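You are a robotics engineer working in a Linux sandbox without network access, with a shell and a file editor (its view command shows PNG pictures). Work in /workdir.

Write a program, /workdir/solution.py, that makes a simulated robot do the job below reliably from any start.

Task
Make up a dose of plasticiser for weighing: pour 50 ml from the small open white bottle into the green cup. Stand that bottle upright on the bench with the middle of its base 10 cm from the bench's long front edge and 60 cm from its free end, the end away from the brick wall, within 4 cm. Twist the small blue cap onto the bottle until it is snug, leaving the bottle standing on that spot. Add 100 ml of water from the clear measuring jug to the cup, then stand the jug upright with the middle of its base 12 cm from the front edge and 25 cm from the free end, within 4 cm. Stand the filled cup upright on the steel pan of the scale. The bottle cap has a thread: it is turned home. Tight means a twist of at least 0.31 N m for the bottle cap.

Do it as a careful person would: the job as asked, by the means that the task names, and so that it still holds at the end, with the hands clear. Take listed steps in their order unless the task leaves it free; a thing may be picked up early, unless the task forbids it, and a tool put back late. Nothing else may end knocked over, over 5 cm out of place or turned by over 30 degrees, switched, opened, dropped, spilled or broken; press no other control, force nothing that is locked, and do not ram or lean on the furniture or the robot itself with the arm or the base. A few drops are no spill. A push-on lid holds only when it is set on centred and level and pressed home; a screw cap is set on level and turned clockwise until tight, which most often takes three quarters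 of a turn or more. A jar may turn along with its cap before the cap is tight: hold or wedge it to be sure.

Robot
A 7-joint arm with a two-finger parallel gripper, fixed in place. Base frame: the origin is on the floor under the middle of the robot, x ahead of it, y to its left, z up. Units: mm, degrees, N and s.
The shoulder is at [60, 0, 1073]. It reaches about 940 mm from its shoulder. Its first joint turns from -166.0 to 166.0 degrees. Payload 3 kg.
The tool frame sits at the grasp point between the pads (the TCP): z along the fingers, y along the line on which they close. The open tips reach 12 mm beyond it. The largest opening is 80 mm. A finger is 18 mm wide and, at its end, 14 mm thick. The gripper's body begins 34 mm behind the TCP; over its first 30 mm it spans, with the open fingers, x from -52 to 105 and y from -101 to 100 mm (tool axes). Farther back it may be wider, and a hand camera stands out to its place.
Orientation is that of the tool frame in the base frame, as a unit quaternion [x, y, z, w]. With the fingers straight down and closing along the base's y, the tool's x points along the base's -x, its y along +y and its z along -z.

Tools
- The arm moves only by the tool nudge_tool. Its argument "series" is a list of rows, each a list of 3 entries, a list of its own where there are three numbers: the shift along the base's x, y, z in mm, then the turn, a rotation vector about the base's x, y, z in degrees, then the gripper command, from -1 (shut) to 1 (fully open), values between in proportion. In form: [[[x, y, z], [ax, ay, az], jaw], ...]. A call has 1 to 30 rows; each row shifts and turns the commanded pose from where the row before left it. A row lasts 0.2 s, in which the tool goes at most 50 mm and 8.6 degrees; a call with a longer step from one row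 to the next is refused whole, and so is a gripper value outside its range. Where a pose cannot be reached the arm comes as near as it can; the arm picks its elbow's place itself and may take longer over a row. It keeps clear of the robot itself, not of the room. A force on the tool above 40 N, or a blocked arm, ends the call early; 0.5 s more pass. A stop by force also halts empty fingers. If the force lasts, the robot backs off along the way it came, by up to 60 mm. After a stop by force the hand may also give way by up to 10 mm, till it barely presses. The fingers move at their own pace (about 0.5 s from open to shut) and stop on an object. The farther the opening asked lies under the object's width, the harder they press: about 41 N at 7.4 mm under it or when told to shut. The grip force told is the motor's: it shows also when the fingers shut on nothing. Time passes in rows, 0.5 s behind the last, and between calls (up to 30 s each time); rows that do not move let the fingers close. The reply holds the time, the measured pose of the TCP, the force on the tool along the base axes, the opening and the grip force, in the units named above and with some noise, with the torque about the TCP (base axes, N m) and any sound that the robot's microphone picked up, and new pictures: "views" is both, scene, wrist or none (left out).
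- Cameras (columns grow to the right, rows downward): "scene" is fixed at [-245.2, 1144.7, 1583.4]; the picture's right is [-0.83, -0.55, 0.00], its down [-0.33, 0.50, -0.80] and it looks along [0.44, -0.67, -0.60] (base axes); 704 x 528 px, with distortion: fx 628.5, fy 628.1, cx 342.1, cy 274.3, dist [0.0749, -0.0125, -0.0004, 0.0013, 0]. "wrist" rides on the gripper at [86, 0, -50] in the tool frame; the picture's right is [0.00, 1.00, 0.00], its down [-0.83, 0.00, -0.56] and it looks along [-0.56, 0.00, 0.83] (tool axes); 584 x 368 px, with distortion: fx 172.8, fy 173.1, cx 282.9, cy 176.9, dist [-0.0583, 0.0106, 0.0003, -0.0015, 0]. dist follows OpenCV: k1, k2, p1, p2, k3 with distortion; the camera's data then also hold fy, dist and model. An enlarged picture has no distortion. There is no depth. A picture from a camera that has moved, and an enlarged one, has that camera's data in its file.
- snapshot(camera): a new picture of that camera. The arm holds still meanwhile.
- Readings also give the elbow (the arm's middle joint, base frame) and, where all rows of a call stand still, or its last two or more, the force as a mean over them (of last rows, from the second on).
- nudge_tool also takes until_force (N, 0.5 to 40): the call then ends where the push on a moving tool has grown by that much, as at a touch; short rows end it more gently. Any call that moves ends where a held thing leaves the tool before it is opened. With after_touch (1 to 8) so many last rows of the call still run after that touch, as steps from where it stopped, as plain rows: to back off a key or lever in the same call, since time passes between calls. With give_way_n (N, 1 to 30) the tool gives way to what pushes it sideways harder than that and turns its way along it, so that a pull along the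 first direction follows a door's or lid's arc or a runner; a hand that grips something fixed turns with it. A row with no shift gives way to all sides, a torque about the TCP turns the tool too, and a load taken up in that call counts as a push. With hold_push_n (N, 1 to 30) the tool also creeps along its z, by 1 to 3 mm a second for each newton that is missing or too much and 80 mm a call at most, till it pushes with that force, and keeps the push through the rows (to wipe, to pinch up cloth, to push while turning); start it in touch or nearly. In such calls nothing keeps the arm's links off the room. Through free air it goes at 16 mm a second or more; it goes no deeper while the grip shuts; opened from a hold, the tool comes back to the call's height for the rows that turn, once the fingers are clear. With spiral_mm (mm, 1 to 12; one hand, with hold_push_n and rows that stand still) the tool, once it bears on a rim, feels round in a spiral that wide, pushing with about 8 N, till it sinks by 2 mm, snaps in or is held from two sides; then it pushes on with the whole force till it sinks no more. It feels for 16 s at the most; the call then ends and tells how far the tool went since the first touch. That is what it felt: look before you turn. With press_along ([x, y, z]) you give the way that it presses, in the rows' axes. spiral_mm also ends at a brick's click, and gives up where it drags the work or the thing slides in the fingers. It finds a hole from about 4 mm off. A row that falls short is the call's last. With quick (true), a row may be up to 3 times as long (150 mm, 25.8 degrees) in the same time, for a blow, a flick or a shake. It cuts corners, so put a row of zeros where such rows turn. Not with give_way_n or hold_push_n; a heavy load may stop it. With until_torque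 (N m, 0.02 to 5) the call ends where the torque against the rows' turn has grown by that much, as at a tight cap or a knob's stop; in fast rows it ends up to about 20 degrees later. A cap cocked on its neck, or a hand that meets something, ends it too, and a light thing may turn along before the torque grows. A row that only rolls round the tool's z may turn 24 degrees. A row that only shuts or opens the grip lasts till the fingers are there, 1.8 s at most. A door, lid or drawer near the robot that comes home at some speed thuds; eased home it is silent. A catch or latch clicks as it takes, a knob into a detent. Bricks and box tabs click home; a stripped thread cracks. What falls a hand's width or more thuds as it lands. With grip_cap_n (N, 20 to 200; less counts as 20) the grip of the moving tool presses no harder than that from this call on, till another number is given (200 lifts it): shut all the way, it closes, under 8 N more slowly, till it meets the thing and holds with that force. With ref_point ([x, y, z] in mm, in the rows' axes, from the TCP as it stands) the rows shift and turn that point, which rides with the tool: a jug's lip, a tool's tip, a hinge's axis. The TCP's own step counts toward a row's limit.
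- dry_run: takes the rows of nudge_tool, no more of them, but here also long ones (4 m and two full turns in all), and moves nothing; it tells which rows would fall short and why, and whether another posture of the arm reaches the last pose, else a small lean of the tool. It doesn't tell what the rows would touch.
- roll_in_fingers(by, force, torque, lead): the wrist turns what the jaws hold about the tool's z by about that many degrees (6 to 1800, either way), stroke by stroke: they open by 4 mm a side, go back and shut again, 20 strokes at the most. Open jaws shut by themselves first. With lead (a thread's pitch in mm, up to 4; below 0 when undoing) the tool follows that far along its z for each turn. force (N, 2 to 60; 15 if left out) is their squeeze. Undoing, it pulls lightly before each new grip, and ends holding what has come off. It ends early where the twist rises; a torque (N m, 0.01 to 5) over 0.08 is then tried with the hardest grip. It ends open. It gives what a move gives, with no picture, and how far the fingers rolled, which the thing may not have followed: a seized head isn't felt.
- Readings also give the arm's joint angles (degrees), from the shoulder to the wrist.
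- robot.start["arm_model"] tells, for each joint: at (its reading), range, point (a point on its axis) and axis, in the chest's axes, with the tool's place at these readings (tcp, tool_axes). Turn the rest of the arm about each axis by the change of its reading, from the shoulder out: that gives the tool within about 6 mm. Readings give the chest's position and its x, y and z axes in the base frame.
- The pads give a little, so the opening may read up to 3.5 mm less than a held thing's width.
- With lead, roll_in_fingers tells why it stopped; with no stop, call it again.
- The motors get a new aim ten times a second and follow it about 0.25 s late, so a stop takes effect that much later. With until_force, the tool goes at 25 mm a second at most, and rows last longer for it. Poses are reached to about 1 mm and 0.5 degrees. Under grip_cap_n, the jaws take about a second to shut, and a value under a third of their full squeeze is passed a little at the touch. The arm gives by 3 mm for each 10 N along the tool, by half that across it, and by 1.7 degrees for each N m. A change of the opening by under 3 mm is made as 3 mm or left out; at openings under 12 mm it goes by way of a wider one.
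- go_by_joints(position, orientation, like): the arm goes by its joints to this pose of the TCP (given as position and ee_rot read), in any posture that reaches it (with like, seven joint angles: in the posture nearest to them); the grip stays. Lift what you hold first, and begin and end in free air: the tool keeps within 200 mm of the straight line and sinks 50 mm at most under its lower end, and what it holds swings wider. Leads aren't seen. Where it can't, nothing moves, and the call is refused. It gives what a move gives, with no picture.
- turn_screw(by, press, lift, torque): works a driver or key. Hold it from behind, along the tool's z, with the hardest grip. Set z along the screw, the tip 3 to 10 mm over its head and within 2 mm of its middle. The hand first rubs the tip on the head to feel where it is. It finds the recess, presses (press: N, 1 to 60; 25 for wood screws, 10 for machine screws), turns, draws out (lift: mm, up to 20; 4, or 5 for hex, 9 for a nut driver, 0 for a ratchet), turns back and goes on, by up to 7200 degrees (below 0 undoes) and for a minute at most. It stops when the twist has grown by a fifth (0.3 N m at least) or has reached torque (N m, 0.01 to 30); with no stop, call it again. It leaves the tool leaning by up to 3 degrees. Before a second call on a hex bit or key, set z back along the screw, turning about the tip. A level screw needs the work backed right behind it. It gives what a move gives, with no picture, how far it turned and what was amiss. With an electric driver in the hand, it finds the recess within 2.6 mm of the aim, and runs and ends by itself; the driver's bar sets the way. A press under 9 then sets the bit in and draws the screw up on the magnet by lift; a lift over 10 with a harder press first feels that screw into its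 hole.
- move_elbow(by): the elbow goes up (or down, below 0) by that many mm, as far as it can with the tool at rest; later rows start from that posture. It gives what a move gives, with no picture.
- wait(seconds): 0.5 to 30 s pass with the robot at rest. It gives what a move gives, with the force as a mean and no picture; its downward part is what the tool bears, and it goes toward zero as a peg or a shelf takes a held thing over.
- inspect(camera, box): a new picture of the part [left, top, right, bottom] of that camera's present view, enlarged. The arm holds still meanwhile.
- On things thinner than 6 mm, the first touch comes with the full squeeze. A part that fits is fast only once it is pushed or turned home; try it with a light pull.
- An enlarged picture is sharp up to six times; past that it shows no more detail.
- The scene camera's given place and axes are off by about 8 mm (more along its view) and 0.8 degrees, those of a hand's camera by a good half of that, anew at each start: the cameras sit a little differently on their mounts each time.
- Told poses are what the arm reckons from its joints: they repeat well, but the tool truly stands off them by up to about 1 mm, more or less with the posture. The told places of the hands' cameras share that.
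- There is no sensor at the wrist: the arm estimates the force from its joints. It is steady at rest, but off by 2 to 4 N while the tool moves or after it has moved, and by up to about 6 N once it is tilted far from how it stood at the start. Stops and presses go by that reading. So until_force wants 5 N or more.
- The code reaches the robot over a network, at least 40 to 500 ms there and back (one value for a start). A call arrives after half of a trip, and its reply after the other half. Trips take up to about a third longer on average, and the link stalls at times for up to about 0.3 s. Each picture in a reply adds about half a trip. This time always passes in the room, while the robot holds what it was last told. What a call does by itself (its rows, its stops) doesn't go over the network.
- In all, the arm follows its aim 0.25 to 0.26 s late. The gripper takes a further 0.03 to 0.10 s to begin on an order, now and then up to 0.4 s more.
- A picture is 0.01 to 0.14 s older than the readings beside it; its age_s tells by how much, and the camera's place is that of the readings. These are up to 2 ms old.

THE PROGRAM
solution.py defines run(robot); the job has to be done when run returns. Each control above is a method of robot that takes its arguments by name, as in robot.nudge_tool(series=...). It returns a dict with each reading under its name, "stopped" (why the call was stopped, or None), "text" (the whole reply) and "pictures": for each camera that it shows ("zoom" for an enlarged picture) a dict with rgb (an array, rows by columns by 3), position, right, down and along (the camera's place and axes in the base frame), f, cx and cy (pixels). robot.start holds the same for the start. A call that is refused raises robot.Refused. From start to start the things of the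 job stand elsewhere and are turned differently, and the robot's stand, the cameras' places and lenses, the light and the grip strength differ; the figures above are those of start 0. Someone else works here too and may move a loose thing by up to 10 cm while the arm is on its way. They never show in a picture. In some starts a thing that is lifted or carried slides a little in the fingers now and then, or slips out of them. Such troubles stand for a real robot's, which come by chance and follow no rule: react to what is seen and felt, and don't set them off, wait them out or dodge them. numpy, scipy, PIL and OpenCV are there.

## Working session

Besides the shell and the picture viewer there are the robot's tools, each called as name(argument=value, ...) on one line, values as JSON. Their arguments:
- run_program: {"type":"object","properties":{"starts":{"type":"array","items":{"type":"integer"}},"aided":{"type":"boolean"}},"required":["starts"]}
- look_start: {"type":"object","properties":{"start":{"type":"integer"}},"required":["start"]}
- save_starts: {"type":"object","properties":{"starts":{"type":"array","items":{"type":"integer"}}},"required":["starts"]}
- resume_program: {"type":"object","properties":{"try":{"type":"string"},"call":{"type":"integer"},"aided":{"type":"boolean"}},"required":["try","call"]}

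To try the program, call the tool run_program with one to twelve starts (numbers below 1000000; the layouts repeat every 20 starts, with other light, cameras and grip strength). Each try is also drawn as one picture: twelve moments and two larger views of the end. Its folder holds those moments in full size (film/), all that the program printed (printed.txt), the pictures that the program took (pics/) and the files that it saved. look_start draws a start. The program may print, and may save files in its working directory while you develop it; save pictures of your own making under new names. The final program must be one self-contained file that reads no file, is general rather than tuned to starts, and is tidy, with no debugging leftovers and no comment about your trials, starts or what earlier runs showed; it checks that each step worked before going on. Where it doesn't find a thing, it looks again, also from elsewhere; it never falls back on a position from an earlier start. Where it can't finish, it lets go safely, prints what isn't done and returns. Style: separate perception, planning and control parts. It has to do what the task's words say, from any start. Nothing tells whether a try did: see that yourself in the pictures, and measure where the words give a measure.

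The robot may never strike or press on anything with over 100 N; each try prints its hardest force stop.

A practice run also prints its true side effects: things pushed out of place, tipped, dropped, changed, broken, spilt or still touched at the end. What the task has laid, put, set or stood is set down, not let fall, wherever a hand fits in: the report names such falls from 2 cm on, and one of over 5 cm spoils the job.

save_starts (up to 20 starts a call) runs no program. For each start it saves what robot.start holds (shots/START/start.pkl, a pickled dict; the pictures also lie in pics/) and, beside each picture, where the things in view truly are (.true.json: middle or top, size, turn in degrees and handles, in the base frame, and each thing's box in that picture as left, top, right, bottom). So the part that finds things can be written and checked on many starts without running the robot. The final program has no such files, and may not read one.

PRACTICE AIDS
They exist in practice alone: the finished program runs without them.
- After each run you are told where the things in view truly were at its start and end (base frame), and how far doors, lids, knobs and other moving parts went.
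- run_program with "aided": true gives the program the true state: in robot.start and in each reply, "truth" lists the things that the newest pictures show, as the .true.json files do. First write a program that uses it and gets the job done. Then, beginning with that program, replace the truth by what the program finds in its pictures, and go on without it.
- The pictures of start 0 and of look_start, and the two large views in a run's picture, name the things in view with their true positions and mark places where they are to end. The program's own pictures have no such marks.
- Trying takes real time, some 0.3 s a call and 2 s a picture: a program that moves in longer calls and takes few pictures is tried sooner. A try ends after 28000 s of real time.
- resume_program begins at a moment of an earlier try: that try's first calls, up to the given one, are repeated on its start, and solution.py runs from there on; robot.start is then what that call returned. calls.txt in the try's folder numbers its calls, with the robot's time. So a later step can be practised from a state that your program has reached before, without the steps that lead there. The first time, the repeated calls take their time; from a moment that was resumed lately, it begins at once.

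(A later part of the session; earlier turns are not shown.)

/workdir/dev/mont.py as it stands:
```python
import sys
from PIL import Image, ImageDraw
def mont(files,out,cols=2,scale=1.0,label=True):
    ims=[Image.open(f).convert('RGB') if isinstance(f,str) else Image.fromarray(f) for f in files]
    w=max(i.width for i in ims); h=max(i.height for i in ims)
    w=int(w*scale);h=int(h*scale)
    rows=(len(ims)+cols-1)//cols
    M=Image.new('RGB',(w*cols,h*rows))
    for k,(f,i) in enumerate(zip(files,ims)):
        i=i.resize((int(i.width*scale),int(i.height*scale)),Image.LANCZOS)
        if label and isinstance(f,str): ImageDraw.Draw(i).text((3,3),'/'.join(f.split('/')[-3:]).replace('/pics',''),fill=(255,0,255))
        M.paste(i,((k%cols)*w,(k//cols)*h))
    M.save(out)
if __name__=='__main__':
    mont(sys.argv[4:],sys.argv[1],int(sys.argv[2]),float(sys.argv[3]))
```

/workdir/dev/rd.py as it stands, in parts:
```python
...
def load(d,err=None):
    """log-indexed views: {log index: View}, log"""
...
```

```bash
cd /workdir; cat dev/base.py dev/lib.py dev/world.py dev/rd.py dev/data.py dev/showlog.py; cat solution.py; ls runs
```

```text
import numpy as np, pickle
from scipy.spatial.transform import Rotation as Rot
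def pose(r): return np.array(r['position'],float), Rot.from_quat(r['ee_rot']).as_matrix()
def frame(z,x):
    z=np.array(z,float); z/=np.linalg.norm(z); x=np.array(x,float); x=x-z*(x@z); x/=np.linalg.norm(x)
    return np.column_stack([x,np.cross(z,x),z])
def rv(v): return Rot.from_rotvec(np.radians(v)).as_matrix()
class Arm:
    def __init__(s,robot):
        s.r=robot; s.last=robot.start; s.jaw=1.0 if robot.start['finger_gap']>78 else -1.0
    @property
    def p(s): return pose(s.last)[0]
    @property
    def R(s): return pose(s.last)[1]
    def rows(s,rows,**k):
        s.last=s.r.nudge_tool(series=rows,**k)
        if s.last['stopped']: print('STOPPED',s.last['stopped'])
        if 'out of reach' in s.last['text']: print('SHORT',[l for l in s.last['text'].split('\n') if 'out of reach' in l])
        return s.last
    def move(s,p=None,R=None,step=40,astep=7,**k):
        p=s.p if p is None else np.array(p,float); R=s.R if R is None else R
        d=p-s.p; w=np.degrees(Rot.from_matrix(R@s.R.T).as_rotvec())
        n=max(1,int(np.ceil(max(np.linalg.norm(d)/step,np.linalg.norm(w)/astep))))
        rows=[[(d/n).tolist(),(w/n).tolist(),s.jaw]]*n
        for i in range(0,n,30):
            r=s.rows(rows[i:i+30],**k)
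            if r['stopped']: break
        return r
    def grip(s,jaw,n=2,**k):
        s.jaw=jaw
        return s.rows([[[0,0,0],[0,0,0],jaw]]*n,**k)
def brief(r): return {k:r.get(k) for k in ('t','position','force','wrist_torque','finger_gap','gripper_force','joint angles')}
def thing(r,name):
    for t in r.get('truth',[]):
        if t['name']==name: return t
class Log:
    def __init__(s,robot):
        s._r=robot; s.start=robot.start; s.Refused=robot.Refused; s.log=[('start',{},s._strip(robot.start))]
    def _strip(s,r):
        d={k:v for k,v in r.items() if k!='pictures'}
        d['cams']={c:{k:v for k,v in p.items() if k!='rgb'} for c,p in r.get('pictures',{}).items()}
        return d
    def __getattr__(s,n):
        f=getattr(s._r,n)
        def g(**k):
            r=f(**k); s.log.append((n,k,s._strip(r))); return r
        return g
    def save(s): pickle.dump(s.log,open('log.pkl','wb'))
CAM=np.array([86,0,-50.]); TILT=np.degrees(np.arctan2(.5634,.8262))
def view(cam,target,az):
    """tool pose with the camera at cam looking at target; az: heading (deg) of the picture's down"""
    al=np.array(target,float)-cam; al/=np.linalg.norm(al)
    d=np.array([np.cos(np.radians(az)),np.sin(np.radians(az)),0]); 
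    if abs(al[2])<0.85: d=np.array([0,0,1.])*np.sign(d@al)+d*0
    d=d-al*(al@d); d/=np.linalg.norm(d)
    s_,c_=.5634,.8262
    z=c_*al-s_*d; x=-s_*al-c_*d
    R=np.column_stack([x,np.cross(z,x),z]); return np.array(cam)-R@CAM,R
def hd(az): return np.array([np.cos(np.radians(az)),np.sin(np.radians(az)),0])
UP=np.array([0,0,1.])
def tool(az,pitch):
    """fingers along heading az, pitch deg below level, camera on top/front"""
    c,s=np.cos(np.radians(pitch)),np.sin(np.radians(pitch))
    return frame(c*hd(az)-s*UP, s*hd(az)+c*UP)
import glob
for _f in sorted(glob.glob('/workdir/src/*.py')): exec(compile(open(_f).read(),_f,'exec'))
import sys; sys.path.insert(0,'/workdir/dev')
from lib import *
import json
def true_things(s):
    seen={}
    for c in ('scene','wrist'):
        for t in json.load(open(f'/workdir/shots/{s%20}/pics/000_{c}.true.json'))['things']: seen[t['name']]=t
    return seen
def scene_from(t,scene=None):
    scene=scene or Scene()
    if 'front of the bench' in t and scene.bench is None:
        f=t['front of the bench']; yaw=f['yaw']
        top=np.array(f['top'],float)
        for y in (yaw,yaw+180):
            b=Bench(top-900*heading(y)-130*heading(y+90),y)
            if b.local([0,0,0])[1]<0: scene.bench=b
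    if 'bench scale pan' in t: scene.pan=np.array(t['bench scale pan']['top'],float)
    for n,k in (('plasticiser bottle','bottle'),('mixing cup','cup'),('measuring jug','jug'),('bottle cap','cap')):
        if n in t:
            p=np.array(t[n]['centre'],float); p[2]=t[n]['foot_top_z'][0]
            if k=='jug': p-=14.3*heading(t[n]['yaw']); scene.yaw[k]=wrap(t[n]['yaw']+180)
            scene.foot[k]=p
    return scene
def true_scene(s):
    sc=scene_from(true_things(s))
    if sc.pan is None: sc.pan=sc.bench.point(340,570,105)
    sc.foot.setdefault('cap',sc.bench.point(850,120))
    return sc
def start_scene(robot):
    sc=scene_from({t['name']:t for t in robot.start['truth']})
    if sc.pan is None: sc.pan=sc.bench.point(340,570,105)
    sc.foot.setdefault('cap',sc.bench.point(850,120))
    return sc
from data import *
def load(d,err=None):
    """log-indexed views: {log index: View}, log"""
    L=pickle.load(open(d+'/log.pkl','rb')); files=sorted(glob.glob(d+'/pics/*.png'))
    m=Mount()
    if err is not None: m.error=np.array(err,float); m.correction=pose(m.error[:3],m.error[3:])
    out={}; k=0; last=None
    class Lazy:
        def __init__(s,f,p,r): s.f,s.p,s.r=f,p,r
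        def get(s):
            p=dict(s.p); p['rgb']=np.array(Image.open(s.f).convert('RGB'))
            v=View(p,m,tool_of(s.r),s.r['finger_gap']); v.rgb=p['rgb']; v.file=s.f; v.tool=tool_of(s.r); v.reading=s.r; return v
    for i,(n,kw,r) in enumerate(L):
        if 'position' in r: last=r
        for c in sorted(r['cams']):
            f=files[k]; k+=1
            if c!='scene': out[i]=Lazy(f,r['cams'][c],last)
    return out,L,m
def draw(v,pts,img=None,col=(255,0,0),scale=2):
    if img is None: img=cv2.resize(v.rgb,None,fx=scale,fy=scale,interpolation=cv2.INTER_CUBIC)
    px=(v.project(np.asarray(pts))+0.5)*scale-0.5
    for x,y in px.reshape(-1,2): cv2.circle(img,(int(round(x)),int(round(y))),1,col,-1)
    return img
def save(img,f): Image.fromarray(img).save(f)
import sys,glob,pickle,json; sys.path.insert(0,'/workdir/dev')
from world import *
from PIL import Image
def pic(f):
    d=json.load(open(f.replace('.png','.json'))); d['rgb']=np.array(Image.open(f).convert('RGB')); return d
def run_data(d):
    L=pickle.load(open(d+'/log.pkl','rb'))
    files=sorted(glob.glob(d+'/pics/*.png'))
    out=[]; last=None; k=0
    order=[f for f in files]
    for n,kw,r in L:
        if 'position' in r: last=r
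        for c in sorted(r['cams']):
            f=order[k]; k+=1
            assert f.endswith(c+'.png'),(f,c)
            p=dict(r['cams'][c]); p['rgb']=np.array(Image.open(f).convert('RGB')); out.append((c,f,p,last,r.get('truth')))
    return out
def tool_of(r): return pose(r['position'],Rotation.from_quat(r['ee_rot']).as_rotvec(degrees=True))
def all_truth(D):
    t={}
    for x in D[::-1]:
        for y in x[4] or []: t[y['name']]=y
    return t
SURVEYS=sorted(glob.glob('/workdir/runs/01[34]_*'))
def views_of(d,mount=None):
    D=run_data(d); out=[]
    for c,f,p,r,t in D:
        v=View(p) if c=='scene' else View(p,mount,tool_of(r),r['finger_gap'])
        v.kind=c; v.file=f; v.rgb=p['rgb']; out.append(v)
    return out,scene_from(all_truth(D))
np.set_printoptions(precision=2,suppress=True,linewidth=200)
def calibrated(d):
    m=Mount(); m.error=pickle.load(open(d+'/mount.pkl','rb')); m.correction=pose(m.error[:3],m.error[3:])
    V,sc=views_of(d,m); return V,[v for v in V if v.kind=='zoom'],sc
import pickle,sys,numpy as np
L=pickle.load(open(sys.argv[1]+'/log.pkl','rb')); a=int(sys.argv[2]) if len(sys.argv)>2 else 0; b=int(sys.argv[3]) if len(sys.argv)>3 else len(L)
for i,(n,k,r) in enumerate(L):
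    if a<=i<b:
        s=k.get('series'); kk={x:y for x,y in k.items() if x not in('series','position','orientation','like')}
        print(i,n,(len(s),np.sum([x[0] for x in s],0).round(1).tolist(),np.sum([x[1] for x in s],0).round(0).tolist()) if s else '',kk,r.get('t'),r.get('position'),r.get('force'),r.get('wrist_torque'),r.get('finger_gap'),(r.get('stopped') or '')[:40])
import sys,traceback
sys.path.insert(0,'/workdir/dev')
from world import *
from base import Log
np.set_printoptions(precision=2,suppress=True,linewidth=200)
def run(robot):
    robot=Log(robot)
    try: go(robot)
    except Exception: print(traceback.format_exc()[-600:])
    finally: robot.save()
def go(robot):
    arm=Arm(robot); sc=Scene(); pl=Planner(sc); ob=Observer(arm,pl); h=Handler(arm,ob,pl)
    ob.survey(); T=start_scene(robot); np.save('mount.npy',ob.mount.error)
    old=ob.confirm
    def confirm(name,foot,yaw=None,reach=8.,held=None):
        if name=='jug' and yaw is not None:
            ob.close_up_of(name,foot); return True
        return old(name,foot,yaw,reach,held)
    ob.confirm=confirm
    h.watch_hold=lambda: ob.wide()
    ob.locate('cup')
    for name,spot,tilts in (('jug',JUG_SPOT,[50,58,62,65,68,70,72,74,76,78,80]),):
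        goal=free_spot(pl,name,sc.bench.point(*spot))[0]
        plan=h.pick(name,lambda:vessel_plans(pl,name,goal)); h.watch_hold()
        print('grip',np.linalg.inv(h.grip.held)[:3,3],arm.gap,arm.reading['gripper_force']); np.save('held.npy',h.grip.held)
        h.carry([h.key*[1,1,0,1,1]+[0,0,BENCH_Z+CARRY_HEIGHT,0,0]],60.)
        P=Pouring(pl,h.grip,goal); m,_,yaw,side=P.headings(arm.joints[None],h.key[None])
        h.carry(P.to_gauge(h.key,yaw,side)[1:])
        def gauge():
            h.watch_hold()
            v=ob.close_up_of('cup',sc.foot['cup'],8.); c,_,r=fit_thing(v,'cup',sc.foot['cup']); l=read_level(v,c)
            print('  gauge',round(r,2),round(l,2),round(cup_volume(l),1),'call',len(robot.log)); return cup_volume(l)
        v0=gauge(); tot=0
        for tilt in tilts:
            path=P.dip(yaw,side,tilt-5); h.carry(path[1:]); h.carry(P.tilting(yaw,tilt-5,tilt),turn_speed=8.)
            for _ in range(5): arm.rest(1.)
            ob.wide()
            h.carry(P.tilting(yaw,tilt,tilt-5)+path[::-1])
            F=np.array([ (r.get('mean force') or r['force'])[2] for n,k,r in robot.log[-10:] if n=='wait'])
            print(name,tilt,F-F[0]); tot+=F[-1]-F[0]
            if gauge()-v0>110 or tot>0.7: break
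        h.put_down(goal,CARRY_HEIGHT)
        ob.locate('cup'); ob.locate(name); print('placed',sc.bench.local(sc.foot[name]))
    plan=h.pick('cup',lambda:cup_plans(pl,[sc.pan-o*heading(sc.bench.yaw+90) for o in (0,20,40,55)])); h.watch_hold(); np.save('held_cup.npy',h.grip.held)
    h.put_down(plan.goal,CUP_CARRY_HEIGHT)
    b=sc.bench; ob.go_to_view(b.point(340,330,400),b.point(340,700,300)); ob.doubled()
    print('t',arm.reading['t'])
002_start0
003_start0
004_start0
005_start0
006_start0
007_start0
008_start0
008_start5
009_start5
010_start5
011_start5
013_start24
013_start35
014_start21
014_start22
014_start23
014_start26
014_start27
014_start29
014_start31
014_start32
014_start38
014_start39
015_start21
015_start26
016_start21
016_start24
016_start26
```

```bash
cd /workdir; cat /tmp/b.py; echo ------; cat /tmp/c.py; echo ------; cat /tmp/t.py
```

```text
import sys; sys.path.insert(0,'/workdir/dev')
from rd import *
import time
def grainmap(view,scale,floor=0.012):
    key=('g',scale,floor)
    if key not in view.__dict__:
        lv=np.log(cv2.GaussianBlur(view.rgb.astype(np.float32),(0,0),0.9)+8.0)
        gx,gy=cv2.Sobel(lv,-1,1,0,scale=1/8),cv2.Sobel(lv,-1,0,1,scale=1/8)
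        xx,yy,xy=[(a*b).mean(2) for a,b in ((gx,gx),(gy,gy),(gx,gy))]
        n=xx+yy+floor**2
        view.__dict__[key]=[cv2.GaussianBlur(c/n,(0,0),scale) for c in (xx-yy,2*xy)]
    return view.__dict__[key]
def contour_ev(view,P,T,frames,scale,floor=0.012,mask=True):
    axes=np.swapaxes(frames[:,:3,:3],1,2)
    a=view.project(P@axes+frames[:,None,:3,3]); b=view.project((P+T)@axes+frames[:,None,:3,3])
    d=b-a; ang=2*np.arctan2(d[...,1],d[...,0])
    C,S=grainmap(view,scale,floor)
    if mask: C=np.where(view.hidden,np.nan,C)
    s=lambda c: map_coordinates(c,[a[...,1],a[...,0]],order=1,cval=np.nan)
    return -(s(C)*np.cos(ang)+s(S)*np.sin(ang))
def contours(name,eye):
    P,T=[],[]
    outline=OUTLINE[name]
    for (r0,h0),(r1,h1) in zip(outline,outline[1:]):
        cosine=(r0+(r1-r0)/(h1-h0)*(eye[2]-h0))/max(np.hypot(*eye[:2]),1e-6)
        for side in (-1,1) if abs(cosine)<1 else ():
            radial=heading(bearing(eye)+side*np.degrees(np.arccos(cosine)))
            l=np.linspace(r0*radial+h0*UP,r1*radial+h1*UP,int((h1-h0)/3)); P.append(l[1:-1]); T.append(l[2:]-l[1:-1])
    if name=='jug':
        ang=np.arange(0,360,2.5); rim=np.interp(np.abs(wrap(ang)),*JUG_RIM.T)[:,None]*heading(ang)+145*UP
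        for l in (rim,circle(50,48)+1*UP): P.append(l); T.append((np.roll(l,-1,0)-np.roll(l,1,0))/4)
        for y in (-9,9):
            l=np.array([[x,y,132.] for x in np.arange(-90,-62,2.5)]); P.append(l); T.append(0*l+[1,0,0])
    return np.vstack(P),np.vstack(T)
def sup(view,P,T,frames,scale,floor=0.012,mask=True):
    e=contour_ev(view,P,T,frames,scale,floor,mask); return np.nansum(e,1)/np.maximum(np.isfinite(e).sum(1),0.5*e.shape[1])
def slid(tried,held):
    f=np.tile(np.eye(4),(len(tried),1,1)); f[:,:3,3]=tried[:,:3]; f[:,:3,:3]=Rotation.from_rotvec(tried[:,3:6],degrees=True).as_matrix(); return f@held
if __name__=='__main__':
  for d in ('016_start21','016_start26'):
    d='/workdir/runs/'+d
    V,L,m=load(d,np.load(d+'/mount.npy')); held=np.load(d+'/held.npy'); Tr=scene_from({t['name']:t for t in L[0][2]['truth']})
    ids=[i for i in V if L[i][0]=='snapshot' and 3<V[i].r['finger_gap']<7]
    pre=[i for i in V if L[i][0]=='inspect' and i<ids[0]][-3:]
    for i in pre:
        v=V[i].get(); key=np.r_[Tr.foot['jug'],Tr.yaw['jug'],0]; P,T=contours('jug',carried(np.linalg.inv(stance(key)),v.eye))
        k,r=best_of(lambda ks:sup(v,P,T,stance(ks),2.0),key,[2,2,0,2,0],3,3)
        fal=[best_of(lambda ks:sup(v,P,T,stance(ks),2.0),key+np.r_[25*heading(a),0,0],[2,2,0,2,0],3,2)[1] for a in range(0,360,90)]
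        print(i,(k-key).round(1),round(r,2),np.round(fal,2))
    best=np.zeros(6)
    for i in ids:
        v=V[i].get(); t0=time.time()
        for scale,steps,count in ((5,[2.5,0,2.5,0,2.0,0],4),(2,[1,0.6,1,0.6,0.7,0.6],1),(1.2,[.4,.3,.4,.3,.3,.3],1)):
            P,T=contours('jug',carried(np.linalg.inv(v.tool@slid(best[None],held)[0]),v.eye))
            best,r=best_of(lambda t:sup(v,P,T,v.tool@slid(t,held),scale),best,steps,count,1)
        print(i,round(key_of(v.tool@held,0)[4]),best.round(1),round(r,2),round(time.time()-t0,2))
------
from b import *
d='/workdir/runs/015_start21'
V,L,m=load(d,[2.49,4.76,5.72,-0.69,0.45,0.26]); held=bottle_grip().held
OUTLINE['bottle']=np.array([[35.0, 0.0], [35.0, 113.0], [16.4, 144.0], [16.4, 165.0]])
def bcont(eye):
    P,T=contours('bottle',eye); k=P[:,2]>112; P,T=P[k],T[k]
    a=np.r_[np.arange(-85,86,4.)]+bearing(eye)
    l=35*heading(a)+113*UP
    l2=16.4*heading(np.arange(-100,101,10.)+bearing(eye)+180)+165*UP
    return np.vstack([P,l[:-1],l2[:-1]]),np.vstack([T,np.diff(l,axis=0)/4,np.diff(l2,axis=0)/4])
best=np.zeros(6); fs=[]
for i in (50,53,65,67,79,81,93,95,107,109,121,123,135,137,149,151,155):
    v=V[i].get(); t0=time.time()
    for scale,steps,count in ((6,[2,0,2,0,1.5,0],4),(2.5,[.8,0.6,.8,0,0.6,0],2),(1.2,[.3,.3,.3,0,.25,0],2)):
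        P,T=bcont(carried(np.linalg.inv(v.tool@slid(best[None],held)[0]),v.eye))
        best,r=best_of(lambda t:sup(v,P,T,v.tool@slid(t,held),scale,mask=False),best,steps,count,1)
    print(i,round(key_of(v.tool@held,0)[4]),best.round(1),round(r,2),round(time.time()-t0,2))
    if i in (50,53,109,121,151,155):
        save(draw(v,carried(v.tool@slid(best[None],held)[0],P),scale=1),f'/tmp/k{i}.png'); fs.append(f'/tmp/k{i}.png')
import subprocess; subprocess.run(['python3','/workdir/dev/mont.py','/tmp/m.png','3','1']+fs[:9])
------
import sys,time; sys.path.insert(0,'/workdir/dev')
from data import *
for s in map(int,sys.argv[1:]):
    sc=true_scene(s); pl=Planner(sc); b=sc.bench; t0=time.time()
    g,room=free_spot(pl,'bottle',b.point(*BOTTLE_SPOT))
    o=f'{s} spot {b.local(g)[:2].round()} {room:.0f} bottle '+' '.join(f'{p[0]:.2f}' for p in vessel_plans(pl,'bottle',g))+f' ({time.time()-t0:.0f}s)'
    sc.foot['bottle']=g
    o+=' cap '+' '.join(f'{p[0]:.2f}' for p in cap_plans(pl)[:1]); del sc.foot['cap']; t0=time.time()
    g,room=free_spot(pl,'jug',b.point(*JUG_SPOT))
    o+=f' {b.local(g)[:2].round()} jug '+' '.join(f'{p[0]:.2f}' for p in vessel_plans(pl,'jug',g))+f' ({time.time()-t0:.0f}s)'
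    sc.foot['jug']=g; sc.yaw['jug']=b.yaw; t0=time.time()
    p=max(cup_plans(pl,[sc.pan-off*heading(b.yaw+90) for off in (0,20,40,55)]),key=lambda p:p[0]); o+=f' cup {p[0]:.2f} off {np.linalg.norm(p[4]-sc.pan):.0f} slant {p[1].way_in[-1].round()}'
    print(o,f'({time.time()-t0:.0f}s)',flush=True)
```

View /workdir/start0/pics/000_scene.png

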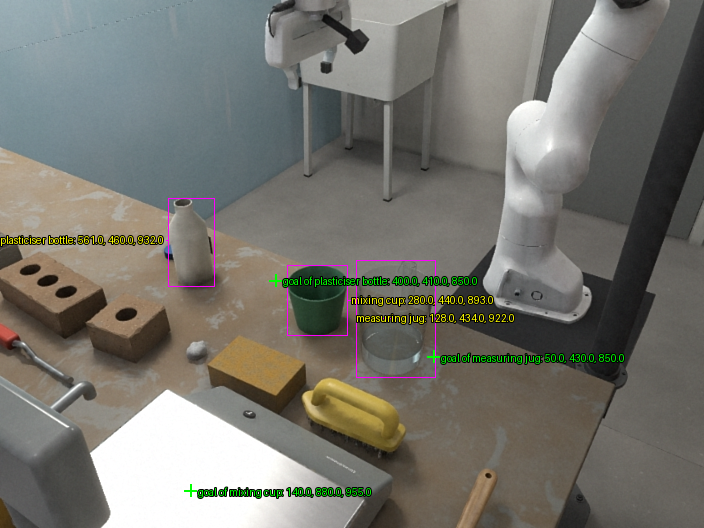

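```bash
cd /workdir; cat runs/011_start5/calls.txt | cut -c1-220; cat runs/011_start5/printed.txt | cut -c1-250 | head -80; ls runs/011_start5 runs/011_start5/pics
```

```text
1 2.3 s go_by_joints
2 4.6 s go_by_joints
3 6.9 s go_by_joints
4 7.2 s snapshot
5 8.7 s nudge_tool
6 11.6 s nudge_tool
7 12.9 s nudge_tool
8 16.4 s nudge_tool
9 18.3 s nudge_tool
10 18.5 s snapshot
11 21.6 s nudge_tool
12 23.5 s nudge_tool
13 25.4 s nudge_tool
14 26.5 s nudge_tool
15 30.6 s nudge_tool
16 31.7 s nudge_tool
17 33.2 s nudge_tool
18 34.1 s nudge_tool
19 37.0 s nudge_tool
20 38.1 s nudge_tool
21 39.3 s nudge_tool
22 40.4 s nudge_tool
23 41.5 s nudge_tool
24 42.6 s nudge_tool
25 43.7 s nudge_tool
26 44.9 s nudge_tool
27 46.0 s nudge_tool
28 47.1 s nudge_tool
29 48.3 s nudge_tool
30 49.2 s nudge_tool
31 51.0 s nudge_tool
32 52.1 s nudge_tool
33 53.3 s nudge_tool
34 54.4 s nudge_tool
35 55.5 s nudge_tool
36 56.7 s nudge_tool
37 58.0 s nudge_tool
38 59.2 s nudge_tool
39 60.5 s nudge_tool
40 61.7 s nudge_tool
41 63.0 s nudge_tool
42 64.2 s nudge_tool
43 65.5 s nudge_tool
44 66.7 s nudge_tool
45 68.0 s nudge_tool
46 69.2 s nudge_tool
47 70.4 s nudge_tool
48 71.6 s nudge_tool
49 72.9 s nudge_tool
50 74.1 s nudge_tool
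51 75.3 s nudge_tool
52 76.6 s nudge_tool
53 77.8 s nudge_tool
54 79.0 s nudge_tool
55 80.3 s nudge_tool
56 81.5 s nudge_tool
57 84.8 s nudge_tool
58 86.0 s nudge_tool
59 87.1 s nudge_tool
60 88.2 s nudge_tool
61 89.5 s nudge_tool
62 90.7 s nudge_tool
63 91.9 s nudge_tool
64 93.2 s nudge_tool
65 94.4 s nudge_tool
66 95.7 s nudge_tool
67 96.9 s nudge_tool
68 98.1 s nudge_tool
69 99.4 s nudge_tool
70 100.7 s nudge_tool
71 101.9 s nudge_tool
72 103.2 s nudge_tool
73 104.4 s nudge_tool
74 105.6 s nudge_tool
75 106.8 s nudge_tool
76 108.1 s nudge_tool
77 109.3 s nudge_tool
78 110.5 s nudge_tool
79 111.7 s nudge_tool
80 113.0 s nudge_tool
81 114.2 s nudge_tool
82 117.4 s nudge_tool
83 118.7 s nudge_tool
84 119.9 s nudge_tool
85 121.1 s nudge_tool
86 122.4 s nudge_tool
87 123.6 s nudge_tool
88 124.9 s nudge_tool
89 126.1 s nudge_tool
90 127.3 s nudge_tool
91 128.6 s nudge_tool
92 129.8 s nudge_tool
93 131.1 s nudge_tool
94 132.3 s nudge_tool
95 133.5 s nudge_tool
96 134.8 s nudge_tool
97 136.0 s nudge_tool
98 137.2 s nudge_tool
99 138.4 s nudge_tool
100 139.7 s nudge_tool
101 140.9 s nudge_tool
102 142.2 s nudge_tool
103 143.4 s nudge_tool
104 144.6 s nudge_tool
105 147.9 s nudge_tool
106 149.1 s nudge_tool
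107 150.3 s nudge_tool
108 151.6 s nudge_tool
109 152.8 s nudge_tool
110 154.1 s nudge_tool
111 155.3 s nudge_tool
112 156.5 s nudge_tool
113 157.8 s nudge_tool
114 159.0 s nudge_tool
115 160.4 s nudge_tool
116 161.7 s nudge_tool
117 162.9 s nudge_tool
118 164.2 s nudge_tool
119 165.4 s nudge_tool
120 166.6 s nudge_tool
121 167.8 s nudge_tool
122 169.1 s nudge_tool
123 170.3 s nudge_tool
124 171.6 s nudge_tool
125 172.8 s nudge_tool
126 174.0 s nudge_tool
127 175.2 s nudge_tool
128 178.5 s nudge_tool
129 179.5 s nudge_tool
130 180.9 s nudge_tool
131 182.6 s nudge_tool
push 1014.6 [548.4, 441.4, 1019.8] 11.2 0.06 -149.2 [([548.0, 442.0, 1014.0], 1.0)] [([548.0, 441.0, 933.0], 10.0)]  []
run [549.4, 441.8, 1015.9] 11.1 -0.08 83.6 [([549.0, 442.0, 1010.0], 115.0)] [([549.0, 442.0, 932.0], -1.0)]  []
free 0 [548.2, 441.1, 1025.3] 0.7 -0.03 -124.4 [([548.0, 441.0, 1011.0], 115.0)] [([548.0, 441.0, 932.0], -1.0)]  []
free 1 [548.3, 441.0, 1025.2] 1.0 -0.03 -122.8 [([548.0, 441.0, 1011.0], 115.0)] [([548.0, 441.0, 932.0], -1.0)]  []
free 2 [548.3, 441.0, 1025.2] 1.1 -0.05 -121.5 [([548.0, 441.0, 1011.0], 115.0)] [([548.0, 441.0, 932.0], -1.0)]  []
free 3 [548.3, 440.9, 1025.2] 1.0 0.01 -120.3 [([548.0, 441.0, 1011.0], 115.0)] [([548.0, 441.0, 932.0], -1.0)]  []
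free 4 [548.4, 440.8, 1025.1] 0.4 0.03 -118.8 [([548.0, 441.0, 1011.0], 115.0)] [([548.0, 441.0, 932.0], -1.0)]  []
free 5 [548.4, 440.8, 1025.1] 0.7 0.05 -117.5 [([548.0, 441.0, 1011.0], 115.0)] [([548.0, 441.0, 932.0], -1.0)]  []
free 6 [548.3, 441.0, 1025.0] 1.0 -0.1 -115.8 [([548.0, 441.0, 1011.0], 115.0)] [([548.0, 441.0, 932.0], -1.0)]  []
free 7 [548.4, 440.8, 1024.9] 0.9 -0.07 -114.5 [([548.0, 441.0, 1011.0], 115.0)] [([548.0, 441.0, 932.0], -1.0)]  []
free 8 [548.5, 440.8, 1024.9] 1.2 0.01 -112.9 [([548.0, 441.0, 1011.0], 115.0)] [([548.0, 441.0, 932.0], -1.0)]  []
free 9 [548.3, 440.9, 1024.8] 0.7 0.06 -111.7 [([548.0, 441.0, 1011.0], 115.0)] [([548.0, 441.0, 932.0], -1.0)]  []
regrip [548.1, 441.2, 1015.9] 1.9 0.0 -111.4 [([548.0, 441.0, 1011.0], 115.0)] [([548.0, 441.0, 933.0], -1.0)]  []
push 997.6 [548.1, 441.6, 1015.6] 35.2 0.01 -111.1 [([549.0, 442.0, 1010.0], 115.0)] [([549.0, 442.0, 932.0], 0.0)]  []
D 0 -12.86 [-0.26, 0.1, -0.01] [-1.8, -4.6, 35.4] [([549.0, 442.0, 1010.0], 114.0)] [([549.0, 442.0, 932.0], -1.0)] 1015.6 
D 0 -14.71 [-0.21, 0.02, -0.01] [-2.0, -4.4, 35.4] [([549.0, 442.0, 1010.0], 112.0)] [([549.0, 442.0, 932.0], -1.0)] 1015.6 
D 0 -15.87 [-0.24, 0.21, 0.05] [-2.4, -4.2, 35.3] [([549.0, 442.0, 1010.0], 111.0)] [([549.0, 442.0, 932.0], -1.0)] 1015.5 
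D 0 -17.72 [-0.32, 0.07, -0.1] [-3.1, -3.7, 35.3] [([549.0, 442.0, 1010.0], 109.0)] [([549.0, 442.0, 932.0], -1.0)] 1015.5 
D 0 -18.89 [-0.32, 0.08, 0.03] [-2.8, -3.1, 35.3] [([549.0, 442.0, 1010.0], 108.0)] [([549.0, 442.0, 932.0], -1.0)] 1015.5 
D 0 -20.73 [-0.31, 0.02, 0.1] [-2.9, -3.0, 34.6] [([549.0, 442.0, 1010.0], 106.0)] [([549.0, 442.0, 932.0], -1.0)] 1015.5 
D 0 -21.9 [-0.22, 0.0, 0.19] [-2.8, -3.1, 34.4] [([549.0, 442.0, 1010.0], 105.0)] [([549.0, 442.0, 932.0], -1.0)] 1015.4 
D 0 -23.65 [-0.21, 0.01, 0.1] [-2.0, -3.6, 34.5] [([549.0, 442.0, 1010.0], 103.0)] [([549.0, 442.0, 932.0], -1.0)] 1015.3 
D 0 -24.96 [-0.32, -0.05, 0.15] [-2.2, -3.4, 34.5] [([549.0, 442.0, 1010.0], 102.0)] [([549.0, 442.0, 932.0], -1.0)] 1015.3 
D 0 -26.24 [-0.28, 0.08, 0.15] [-1.5, -2.6, 34.5] [([549.0, 442.0, 1010.0], 101.0)] [([549.0, 442.0, 932.0], -1.0)] 1015.3 
D 0 -27.66 [-0.28, 0.08, 0.1] [0.4, -1.3, 34.5] [([549.0, 442.0, 1010.0], 99.0)] [([549.0, 442.0, 932.0], -1.0)] 1015.3 
D 0 -29.44 [-0.25, 0.05, 0.14] [-1.7, -3.2, 35.2] [([549.0, 442.0, 1010.0], 98.0)] [([549.0, 442.0, 932.0], -1.0)] 1015.3 
D 0 -30.6 [-0.13, 0.02, 0.39] [-2.5, -2.1, 34.0] [([549.0, 442.0, 1010.0], 96.0)] [([549.0, 442.0, 932.0], -1.0)] 1015.3 
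D 0 -32.16 [-0.31, -0.04, 0.1] [-0.6, 0.5, 34.5] [([549.0, 442.0, 1010.0], 95.0)] [([549.0, 442.0, 932.0], -1.0)] 1015.2 
D 0 -33.36 [-0.3, 0.0, 0.16] [-0.7, 0.1, 34.7] [([549.0, 442.0, 1010.0], 94.0)] [([549.0, 442.0, 932.0], -1.0)] 1015.2 
D 0 -35.02 [-0.23, -0.07, 0.24] [-0.9, 0.1, 34.1] [([549.0, 442.0, 1010.0], 92.0)] [([549.0, 442.0, 932.0], -2.0)] 1015.2 
D 0 -36.25 [-0.31, 0.03, 0.33] [-0.9, 0.1, 33.9] [([549.0, 442.0, 1010.0], 91.0)] [([549.0, 442.0, 932.0], -2.0)] 1015.2 
D 0 -38.07 [-0.25, 0.19, 0.24] [0.1, 0.1, 33.9] [([549.0, 442.0, 1010.0], 89.0)] [([549.0, 442.0, 932.0], -2.0)] 1015.2 
D 0 -39.52 [-0.3, 0.15, 0.42] [0.5, -0.8, 33.9] [([549.0, 442.0, 1010.0], 88.0)] [([549.0, 442.0, 932.0], -3.0)] 1015.1 
D 0 -40.96 [-0.24, 0.1, 0.2] [0.1, -0.5, 33.4] [([549.0, 442.0, 1010.0], 86.0)] [([549.0, 442.0, 932.0], -4.0)] 1015.1 
D 0 -42.56 [-0.38, 0.15, 0.32] [0.4, -1.4, 33.2] [([549.0, 442.0, 1010.0], 85.0)] [([549.0, 442.0, 932.0], -6.0)] 1015.1 
D 0 -43.69 [-0.34, -0.05, 0.23] [-1.1, 0.3, 32.7] [([549.0, 442.0, 1010.0], 84.0)] [([549.0, 442.0, 932.0], -7.0)] 1015.1 
push 997.6 [548.9, 442.7, 1015.1] 32.7 0.23 -81.4 [([549.0, 442.0, 1010.0], 84.0)] [([549.0, 442.0, 932.0], -7.0)]  []
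loosened [548.1, 442.9, 1015.3] 33.6 -0.28 -108.0 [([549.0, 443.0, 1010.0], 112.0)] [([549.0, 443.0, 932.0], 21.0)]  []
push 996.2 [548.1, 442.8, 1015.3] 35.3 -0.12 -108.1 [([549.0, 443.0, 1010.0], 112.0)] [([549.0, 443.0, 932.0], 22.0)]  []
D 1 -15.52 [-0.03, -0.11, 0.43] [-1.8, -0.6, 35.3] [([549.0, 443.0, 1010.0], 112.0)] [([549.0, 443.0, 932.0], 21.0)] 1015.3 
D 1 -17.02 [-0.19, 0.16, 0.33] [-0.2, 0.0, 35.1] [([549.0, 443.0, 1010.0], 110.0)] [([549.0, 443.0, 932.0], 20.0)] 1015.3 
D 1 -18.3 [-0.29, -0.04, 0.25] [-0.5, -0.3, 34.3] [([549.0, 443.0, 1010.0], 109.0)] [([549.0, 443.0, 932.0], 19.0)] 1015.3 
D 1 -19.92 [-0.25, -0.11, 0.27] [-0.4, -0.1, 34.2] [([549.0, 444.0, 1010.0], 107.0)] [([549.0, 444.0, 932.0], 18.0)] 1015.1 
D 1 -21.32 [-0.09, -0.02, 0.4] [-0.5, -0.5, 33.8] [([550.0, 444.0, 1010.0], 106.0)] [([550.0, 444.0, 932.0], 16.0)] 1015.1 
D 1 -22.96 [0.15, -0.07, 0.32] [1.1, 0.6, 34.1] [([550.0, 443.0, 1010.0], 105.0)] [([550.0, 443.0, 932.0], 15.0)] 1014.8 
D 1 -24.49 [0.28, -0.22, 0.36] [0.4, -0.1, 34.5] [([549.0, 444.0, 1010.0], 103.0)] [([549.0, 444.0, 932.0], 14.0)] 1014.7 
D 1 -26.02 [0.12, -0.06, 0.37] [0.5, -0.1, 34.2] [([549.0, 444.0, 1010.0], 102.0)] [([549.0, 444.0, 932.0], 12.0)] 1014.7 
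D 1 -27.44 [0.24, -0.04, 0.46] [1.0, 0.1, 34.0] [([549.0, 444.0, 1010.0], 101.0)] [([549.0, 444.0, 932.0], 11.0)] 1014.7 
D 1 -28.86 [0.04, 0.08, 0.32] [1.5, 0.5, 33.5] [([549.0, 444.0, 1010.0], 99.0)] [([549.0, 444.0, 932.0], 10.0)] 1014.7 
D 1 -30.49 [-0.11, -0.16, 0.29] [0.8, 2.6, 33.1] [([550.0, 444.0, 1010.0], 98.0)] [([550.0, 444.0, 932.0], 8.0)] 1014.7 
D 1 -32.05 [-0.14, 0.0, 0.25] [0.6, 2.8, 32.4] [([550.0, 444.0, 1010.0], 96.0)] [([550.0, 444.0, 932.0], 6.0)] 1014.7 
D 1 -33.47 [-0.06, -0.11, 0.25] [0.4, -0.3, 33.9] [([550.0, 444.0, 1010.0], 95.0)] [([550.0, 444.0, 932.0], 5.0)] 1014.6 
D 1 -34.92 [-0.05, -0.07, 0.38] [0.8, 0.4, 32.8] [([550.0, 444.0, 1010.0], 93.0)] [([550.0, 444.0, 932.0], 4.0)] 1014.6 
D 1 -36.47 [-0.17, -0.06, 0.4] [0.5, 1.2, 32.9] [([550.0, 444.0, 1010.0], 92.0)] [([550.0, 444.0, 932.0], 2.0)] 1014.6 
D 1 -37.96 [-0.03, -0.18, 0.38] [0.0, 0.6, 33.6] [([550.0, 444.0, 1010.0], 90.0)] [([550.0, 444.0, 932.0], 1.0)] 1014.6 
D 1 -39.41 [-0.05, -0.27, 0.42] [0.0, 1.0, 33.0] [([550.0, 444.0, 1010.0], 89.0)] [([550.0, 444.0, 932.0], -1.0)] 1014.6 
D 1 -40.86 [-0.06, -0.19, 0.35] [-0.2, 1.4, 32.9] [([550.0, 444.0, 1010.0], 87.0)] [([550.0, 444.0, 932.0], -2.0)] 1014.6 
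D 1 -42.31 [-0.09, -0.16, 0.35] [-0.3, 1.4, 32.9] [([550.0, 444.0, 1010.0], 86.0)] [([550.0, 444.0, 932.0], -4.0)] 1014.6 
D 1 -43.95 [-0.11, -0.24, 0.35] [0.0, 1.5, 32.8] [([550.0, 443.0, 1010.0], 84.0)] [([550.0, 443.0, 932.0], -5.0)] 1014.6 
D 1 -45.65 [-0.08, -0.17, 0.06] [1.6, 2.8, 32.5] [([550.0, 443.0, 1010.0], 83.0)] [([550.0, 443.0, 932.0], -7.0)] 1014.6 
D 1 -46.93 [-0.19, -0.11, 0.37] [0.8, -0.3, 32.8] [([550.0, 443.0, 1010.0], 81.0)] [([550.0, 443.0, 932.0], -8.0)] 1014.6 
push 996.2 [549.7, 443.6, 1014.6] 32.8 0.37 -78.4 [([550.0, 443.0, 1010.0], 81.0)] [([550.0, 443.0, 932.0], -8.0)]  []
loosened [549.3, 444.2, 1014.6] 34.7 -0.4 -105.4 [([550.0, 444.0, 1010.0], 110.0)] [([550.0, 444.0, 932.0], 20.0)]  []
push 996.2 [549.3, 444.2, 1014.6] 34.7 -0.4 -105.4 [([550.0, 444.0, 1010.0], 110.0)] [([550.0, 444.0, 932.0], 20.0)]  []
D 2 -18.53 [0.11, 0.07, 0.09] [0.4, 0.3, 35.0] [([550.0, 444.0, 1010.0], 110.0)] [([550.0, 444.0, 932.0], 20.0)] 1014.6 
D 2 -20.04 [0.32, -0.04, 0.2] [0.0, -0.7, 35.4] [([550.0, 444.0, 1010.0], 108.0)] [([550.0, 444.0, 932.0], 19.0)] 1014.6 
D 2 -21.43 [0.17, -0.01, 0.34] [0.6, 1.7, 33.8] [([550.0, 444.0, 1010.0], 107.0)] [([550.0, 444.0, 932.0], 17.0)] 1014.6 
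D 2 -22.85 [0.16, 0.06, 0.25] [-0.6, 1.1, 35.0] [([550.0, 444.0, 1010.0], 105.0)] [([550.0, 444.0, 932.0], 16.0)] 1014.6 
D 2 -24.38 [0.06, -0.09, 0.28] [-0.7, 1.3, 34.3] [([550.0, 444.0, 1010.0], 104.0)] [([550.0, 444.0, 932.0], 14.0)] 1014.6 
D 2 -25.77 [0.12, -0.08, 0.26] [-0.3, 2.0, 33.9] [([550.0, 444.0, 1010.0], 102.0)] [([550.0, 444.0, 932.0], 13.0)] 1014.6 
D 2 -27.44 [0.1, -0.1, 0.25] [-0.2, 1.4, 34.3] [([550.0, 444.0, 1010.0], 101.0)] [([550.0, 444.0, 932.0], 11.0)] 1014.6 
D 2 -28.83 [0.17, -0.18, 0.34] [-0.1, 1.8, 34.6] [([550.0, 444.0, 1010.0], 99.0)] [([550.0, 444.0, 932.0], 10.0)] 1014.6 
D 2 -30.27 [0.13, -0.05, 0.36] [0.4, 0.3, 34.9] [([550.0, 444.0, 1010.0], 98.0)] [([550.0, 444.0, 932.0], 8.0)] 1014.5 
D 2 -31.8 [0.06, -0.36, 0.34] [-0.1, 1.2, 34.2] [([550.0, 444.0, 1010.0], 96.0)] [([550.0, 444.0, 932.0], 7.0)] 1014.5 
D 2 -33.25 [-0.04, -0.16, 0.42] [0.2, 1.0, 34.2] [([550.0, 444.0, 1010.0], 95.0)] [([550.0, 444.0, 932.0], 5.0)] 1014.5 
D 2 -34.92 [-0.06, 0.0, 0.4] [0.2, 2.0, 34.5] [([550.0, 444.0, 1010.0], 93.0)] [([550.0, 444.0, 932.0], 4.0)] 1014.5 
D 2 -36.47 [0.1, -0.07, 0.32] [0.3, 0.6, 34.0] [([550.0, 444.0, 1010.0], 92.0)] [([550.0, 444.0, 932.0], 2.0)] 1014.5 
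D 2 -38.07 [-0.04, -0.22, 0.26] [0.2, 1.3, 33.7] [([550.0, 444.0, 1010.0], 90.0)] [([550.0, 444.0, 932.0], 1.0)] 1014.5 
D 2 -39.63 [-0.07, -0.13, 0.21] [0.4, 1.7, 34.1] [([550.0, 444.0, 1010.0], 89.0)] [([550.0, 444.0, 932.0], -1.0)] 1014.5 
D 2 -40.86 [0.01, -0.28, 0.27] [0.0, 1.0, 33.2] [([550.0, 443.0, 1010.0], 87.0)] [([550.0, 443.0, 932.0], -2.0)] 1014.5 
runs/011_start5:
calls.txt
film
film.png
log.pkl
pics
printed.txt
solution.py

runs/011_start5/pics:
021_wrist.json
021_wrist.png
046_wrist.json
046_wrist.png
047_wrist.json
047_wrist.png
048_wrist.json
048_wrist.png
049_wrist.json
049_wrist.png
050_wrist.json
050_wrist.png
052_wrist.json
052_wrist.png
053_wrist.json
053_wrist.png
054_wrist.json
054_wrist.png
055_wrist.json
055_wrist.png
056_wrist.json
056_wrist.png
058_wrist.json
058_wrist.png
059_wrist.json
059_wrist.png
060_wrist.json
060_wrist.png
061_wrist.json
061_wrist.png
062_wrist.json
062_wrist.png
064_wrist.json
064_wrist.png
065_wrist.json
065_wrist.png
066_wrist.json
066_wrist.png
067_wrist.json
067_wrist.png
068_wrist.json
068_wrist.png
070_wrist.json
070_wrist.png
071_wrist.json
071_wrist.png
072_wrist.json
072_wrist.png
076_wrist.json
076_wrist.png
077_wrist.json
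077_wrist.png
078_wrist.json
078_wrist.png
080_wrist.json
080_wrist.png
081_wrist.json
081_wrist.png
082_wrist.json
082_wrist.png
083_wrist.json
083_wrist.png
084_wrist.json
084_wrist.png
086_wrist.json
086_wrist.png
087_wrist.json
087_wrist.png
088_wrist.json
088_wrist.png
089_wrist.json
089_wrist.png
090_wrist.json
090_wrist.png
092_wrist.json
092_wrist.png
093_wrist.json
093_wrist.png
094_wrist.json
094_wrist.png
095_wrist.json
095_wrist.png
096_wrist.json
096_wrist.png
098_wrist.json
098_wrist.png
099_wrist.json
099_wrist.png
100_wrist.json
100_wrist.png
101_wrist.json
101_wrist.png
102_wrist.json
102_wrist.png
104_wrist.json
104_wrist.png
105_wrist.json
105_wrist.png
106_wrist.json
106_wrist.png
107_wrist.json
107_wrist.png
108_wrist.json
108_wrist.png
110_wrist.json
110_wrist.png
111_wrist.json
111_wrist.png
112_wrist.json
112_wrist.png
113_wrist.json
113_wrist.png
114_wrist.json
114_wrist.png
115_wrist.json
115_wrist.png
117_wrist.json
117_wrist.png
118_wrist.json
118_wrist.png
119_wrist.json
119_wrist.png
120_wrist.json
120_wrist.png
121_wrist.json
121_wrist.png
122_wrist.json
122_wrist.png
124_wrist.json
124_wrist.png
125_wrist.json
125_wrist.png
126_wrist.json
126_wrist.png
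127_wrist.json
127_wrist.png
128_wrist.json
128_wrist.png
129_wrist.json
129_wrist.png
131_wrist.json
131_wrist.png
132_wrist.json
132_wrist.png
133_wrist.json
133_wrist.png
134_wrist.json
134_wrist.png
135_wrist.json
135_wrist.png
136_wrist.json
136_wrist.png
137_wrist.json
137_wrist.png
139_wrist.json
139_wrist.png
140_wrist.json
140_wrist.png
141_wrist.json
141_wrist.png
142_wrist.json
142_wrist.png
143_wrist.json
143_wrist.png
144_wrist.json
144_wrist.png
145_wrist.json
145_wrist.png
147_wrist.json
147_wrist.png
148_wrist.json
148_wrist.png
149_wrist.json
149_wrist.png
150_wrist.json
150_wrist.png
151_wrist.json
151_wrist.png
152_wrist.json
152_wrist.png
153_wrist.json
153_wrist.png
154_wrist.json
154_wrist.png
156_wrist.json
156_wrist.png
```

```bash
cd /workdir; python3 - <<'E'
import pickle
L=pickle.load(open('runs/015_start26/log.pkl','rb'))
for i,(n,k,r) in enumerate(L):
    if r.get('stopped'): print(i,n,r['stopped'],r['finger_gap'],r['gripper_force'],r['position']); print(r['text'][:700])
print(L[-1][2].keys())
L=pickle.load(open('runs/011_start5/log.pkl','rb'))
print([ (r['gripper_force'],r['finger_gap']) for n,k,r in L[5:8]])
print(L[-3][2]['text'])
E
cat runs/011_start5/solution.py | head -60
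```

```text
39 nudge_tool stopped in row 6: the held thing left the tool; the commanded pose is now the measured one 18.4 0.8 [489.1, 326.0, 1045.7]
t: 45.0
position: [489.1, 326.0, 1045.7]
ee_rot: [0.201, 0.75, 0.167, -0.608]
force: [0.2, 0.3, -2.9]
wrist_torque: [0.01, 0.5, 0.09]
finger_gap: 18.4
gripper_force: 0.8
joint angles: [12.4, 30.0, 6.5, 95.5, 51.1, 112.8, 42.9]
elbow: [282.1, 57.7, 1306.0]
joints allow a turn about the tool's z of: [80.0, -260.0]
chest position: [0.1, 0.1, 1072.8]
chest axes: [[1.0, 0.0, 0.0001], [0.0, 1.0, 0.0], [-0.0001, 0.0, 1.0]]
heard: thud
stopped in row 6: the held thing left the tool; the commanded pose is now the measured one
dict_keys(['stopped', 'text', 't', 'position', 'ee_rot', 'force', 'wrist_torque', 'finger_gap', 'gripper_force', 'joint angles', 'elbow', "joints allow a turn about the tool's z of", 'chest position', 'chest axes', 'heard', 'stopped in row 6', 'truth', 'cams'])
[(28.2, 36.5), (0.0, 52.5), (0.0, 52.5)]
t: 179.5
position: [547.7, 441.1, 1015.1]
ee_rot: [0.979, -0.205, -0.001, -0.005]
force: [0.2, 0.7, 2.1]
wrist_torque: [0.14, -0.24, -0.02]
finger_gap: 36.5
gripper_force: 27.8
joint angles: [3.4, 29.0, 45.9, 96.8, -22.5, 63.6, -100.6]
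elbow: [260.0, 71.2, 1321.0]
joints allow a turn about the tool's z of: [230.0, -120.0]
chest position: [-0.2, 0.1, 1073.0]
chest axes: [[1.0, 0.0, 0.0001], [0.0, 1.0, 0.0001], [-0.0001, -0.0001, 1.0]]
import sys
sys.path.insert(0,'/workdir/dev')
from world import *
from base import Log, brief
np.set_printoptions(precision=2,suppress=True)
def run(robot):
    robot=Log(robot)
    try: go(robot)
    finally: robot.save()
def T(r,n): return [(t['centre'],t['yaw']) for t in r.get('truth',[]) if t['name']==n]
def go(robot):
    a=Arm(robot)
    def say(x):
        r=a.reading; print(x,r['position'],r['force'][2],r['wrist_torque'][2],r['joint angles'][6],T(r,'bottle cap'),T(r,'plasticiser bottle'),(r['stopped'] or '')[:30],[l for l in r['text'].split('\n') if 'sound' in l])
    def twist(n,step,drop=0.,**k):
        p=a.aim[:3,3]
        return a.send(np.stack([pose(p-drop*m/n*UP)@pose(turn=[0,0,-step*m])@pose(-p)@a.aim for m in range(1,n+1)]),**k)
    def push(F):
        for i in range(6):
            d=np.clip((F-a.reading['force'][2])*0.5,-12,12)
            if abs(d)<0.6: break
            a.send(np.stack([pose(-d*UP)@a.aim]*2))
        say(f'push {a.aim[2,3]:.1f}')
    def regrip():
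        z=a.reading['position'][2]
        a.shift((z-a.aim[2,3])*UP); a.grip(52.); a.shift(10*UP); a.aim=a.tool; n=int((a.reading['joint angles'][6]+150)/20); twist(n,-20)
        for th in range(10):
            twist(2,.75); say(f'free {th}')
        a.glide(pose(np.r_[a.reading['position'][:2],z]-a.aim[:3,3])@a.aim); a.grip(0.); say('regrip')
    a.shift(-6*UP,10); a.shift(-6*UP,10); push(12)
    twist(17,14.5,4.5,views='wrist'); say('run')
    regrip()
    rows=[]
    for rep in range(4):
        push(35)
        for i in range(22):
            twist(2,0.75,views='wrist'); r=a.reading
            print('D',rep,round(bearing(a.tool[:3,0]),2),r['wrist_torque'],r['force'],T(r,'bottle cap'),T(r,'plasticiser bottle'),r['position'][2],(r['stopped'] or '')[:40])
            if r['stopped'] or r['force'][2]<31: push(35)
        push(33)
        twist(12,-2.5,views='wrist'); say('loosened')
    z=a.reading['position'][2]
    a.shift((z-a.aim[2,3])*UP); say('relax'); a.grip(52.); a.shift(50*UP)
```

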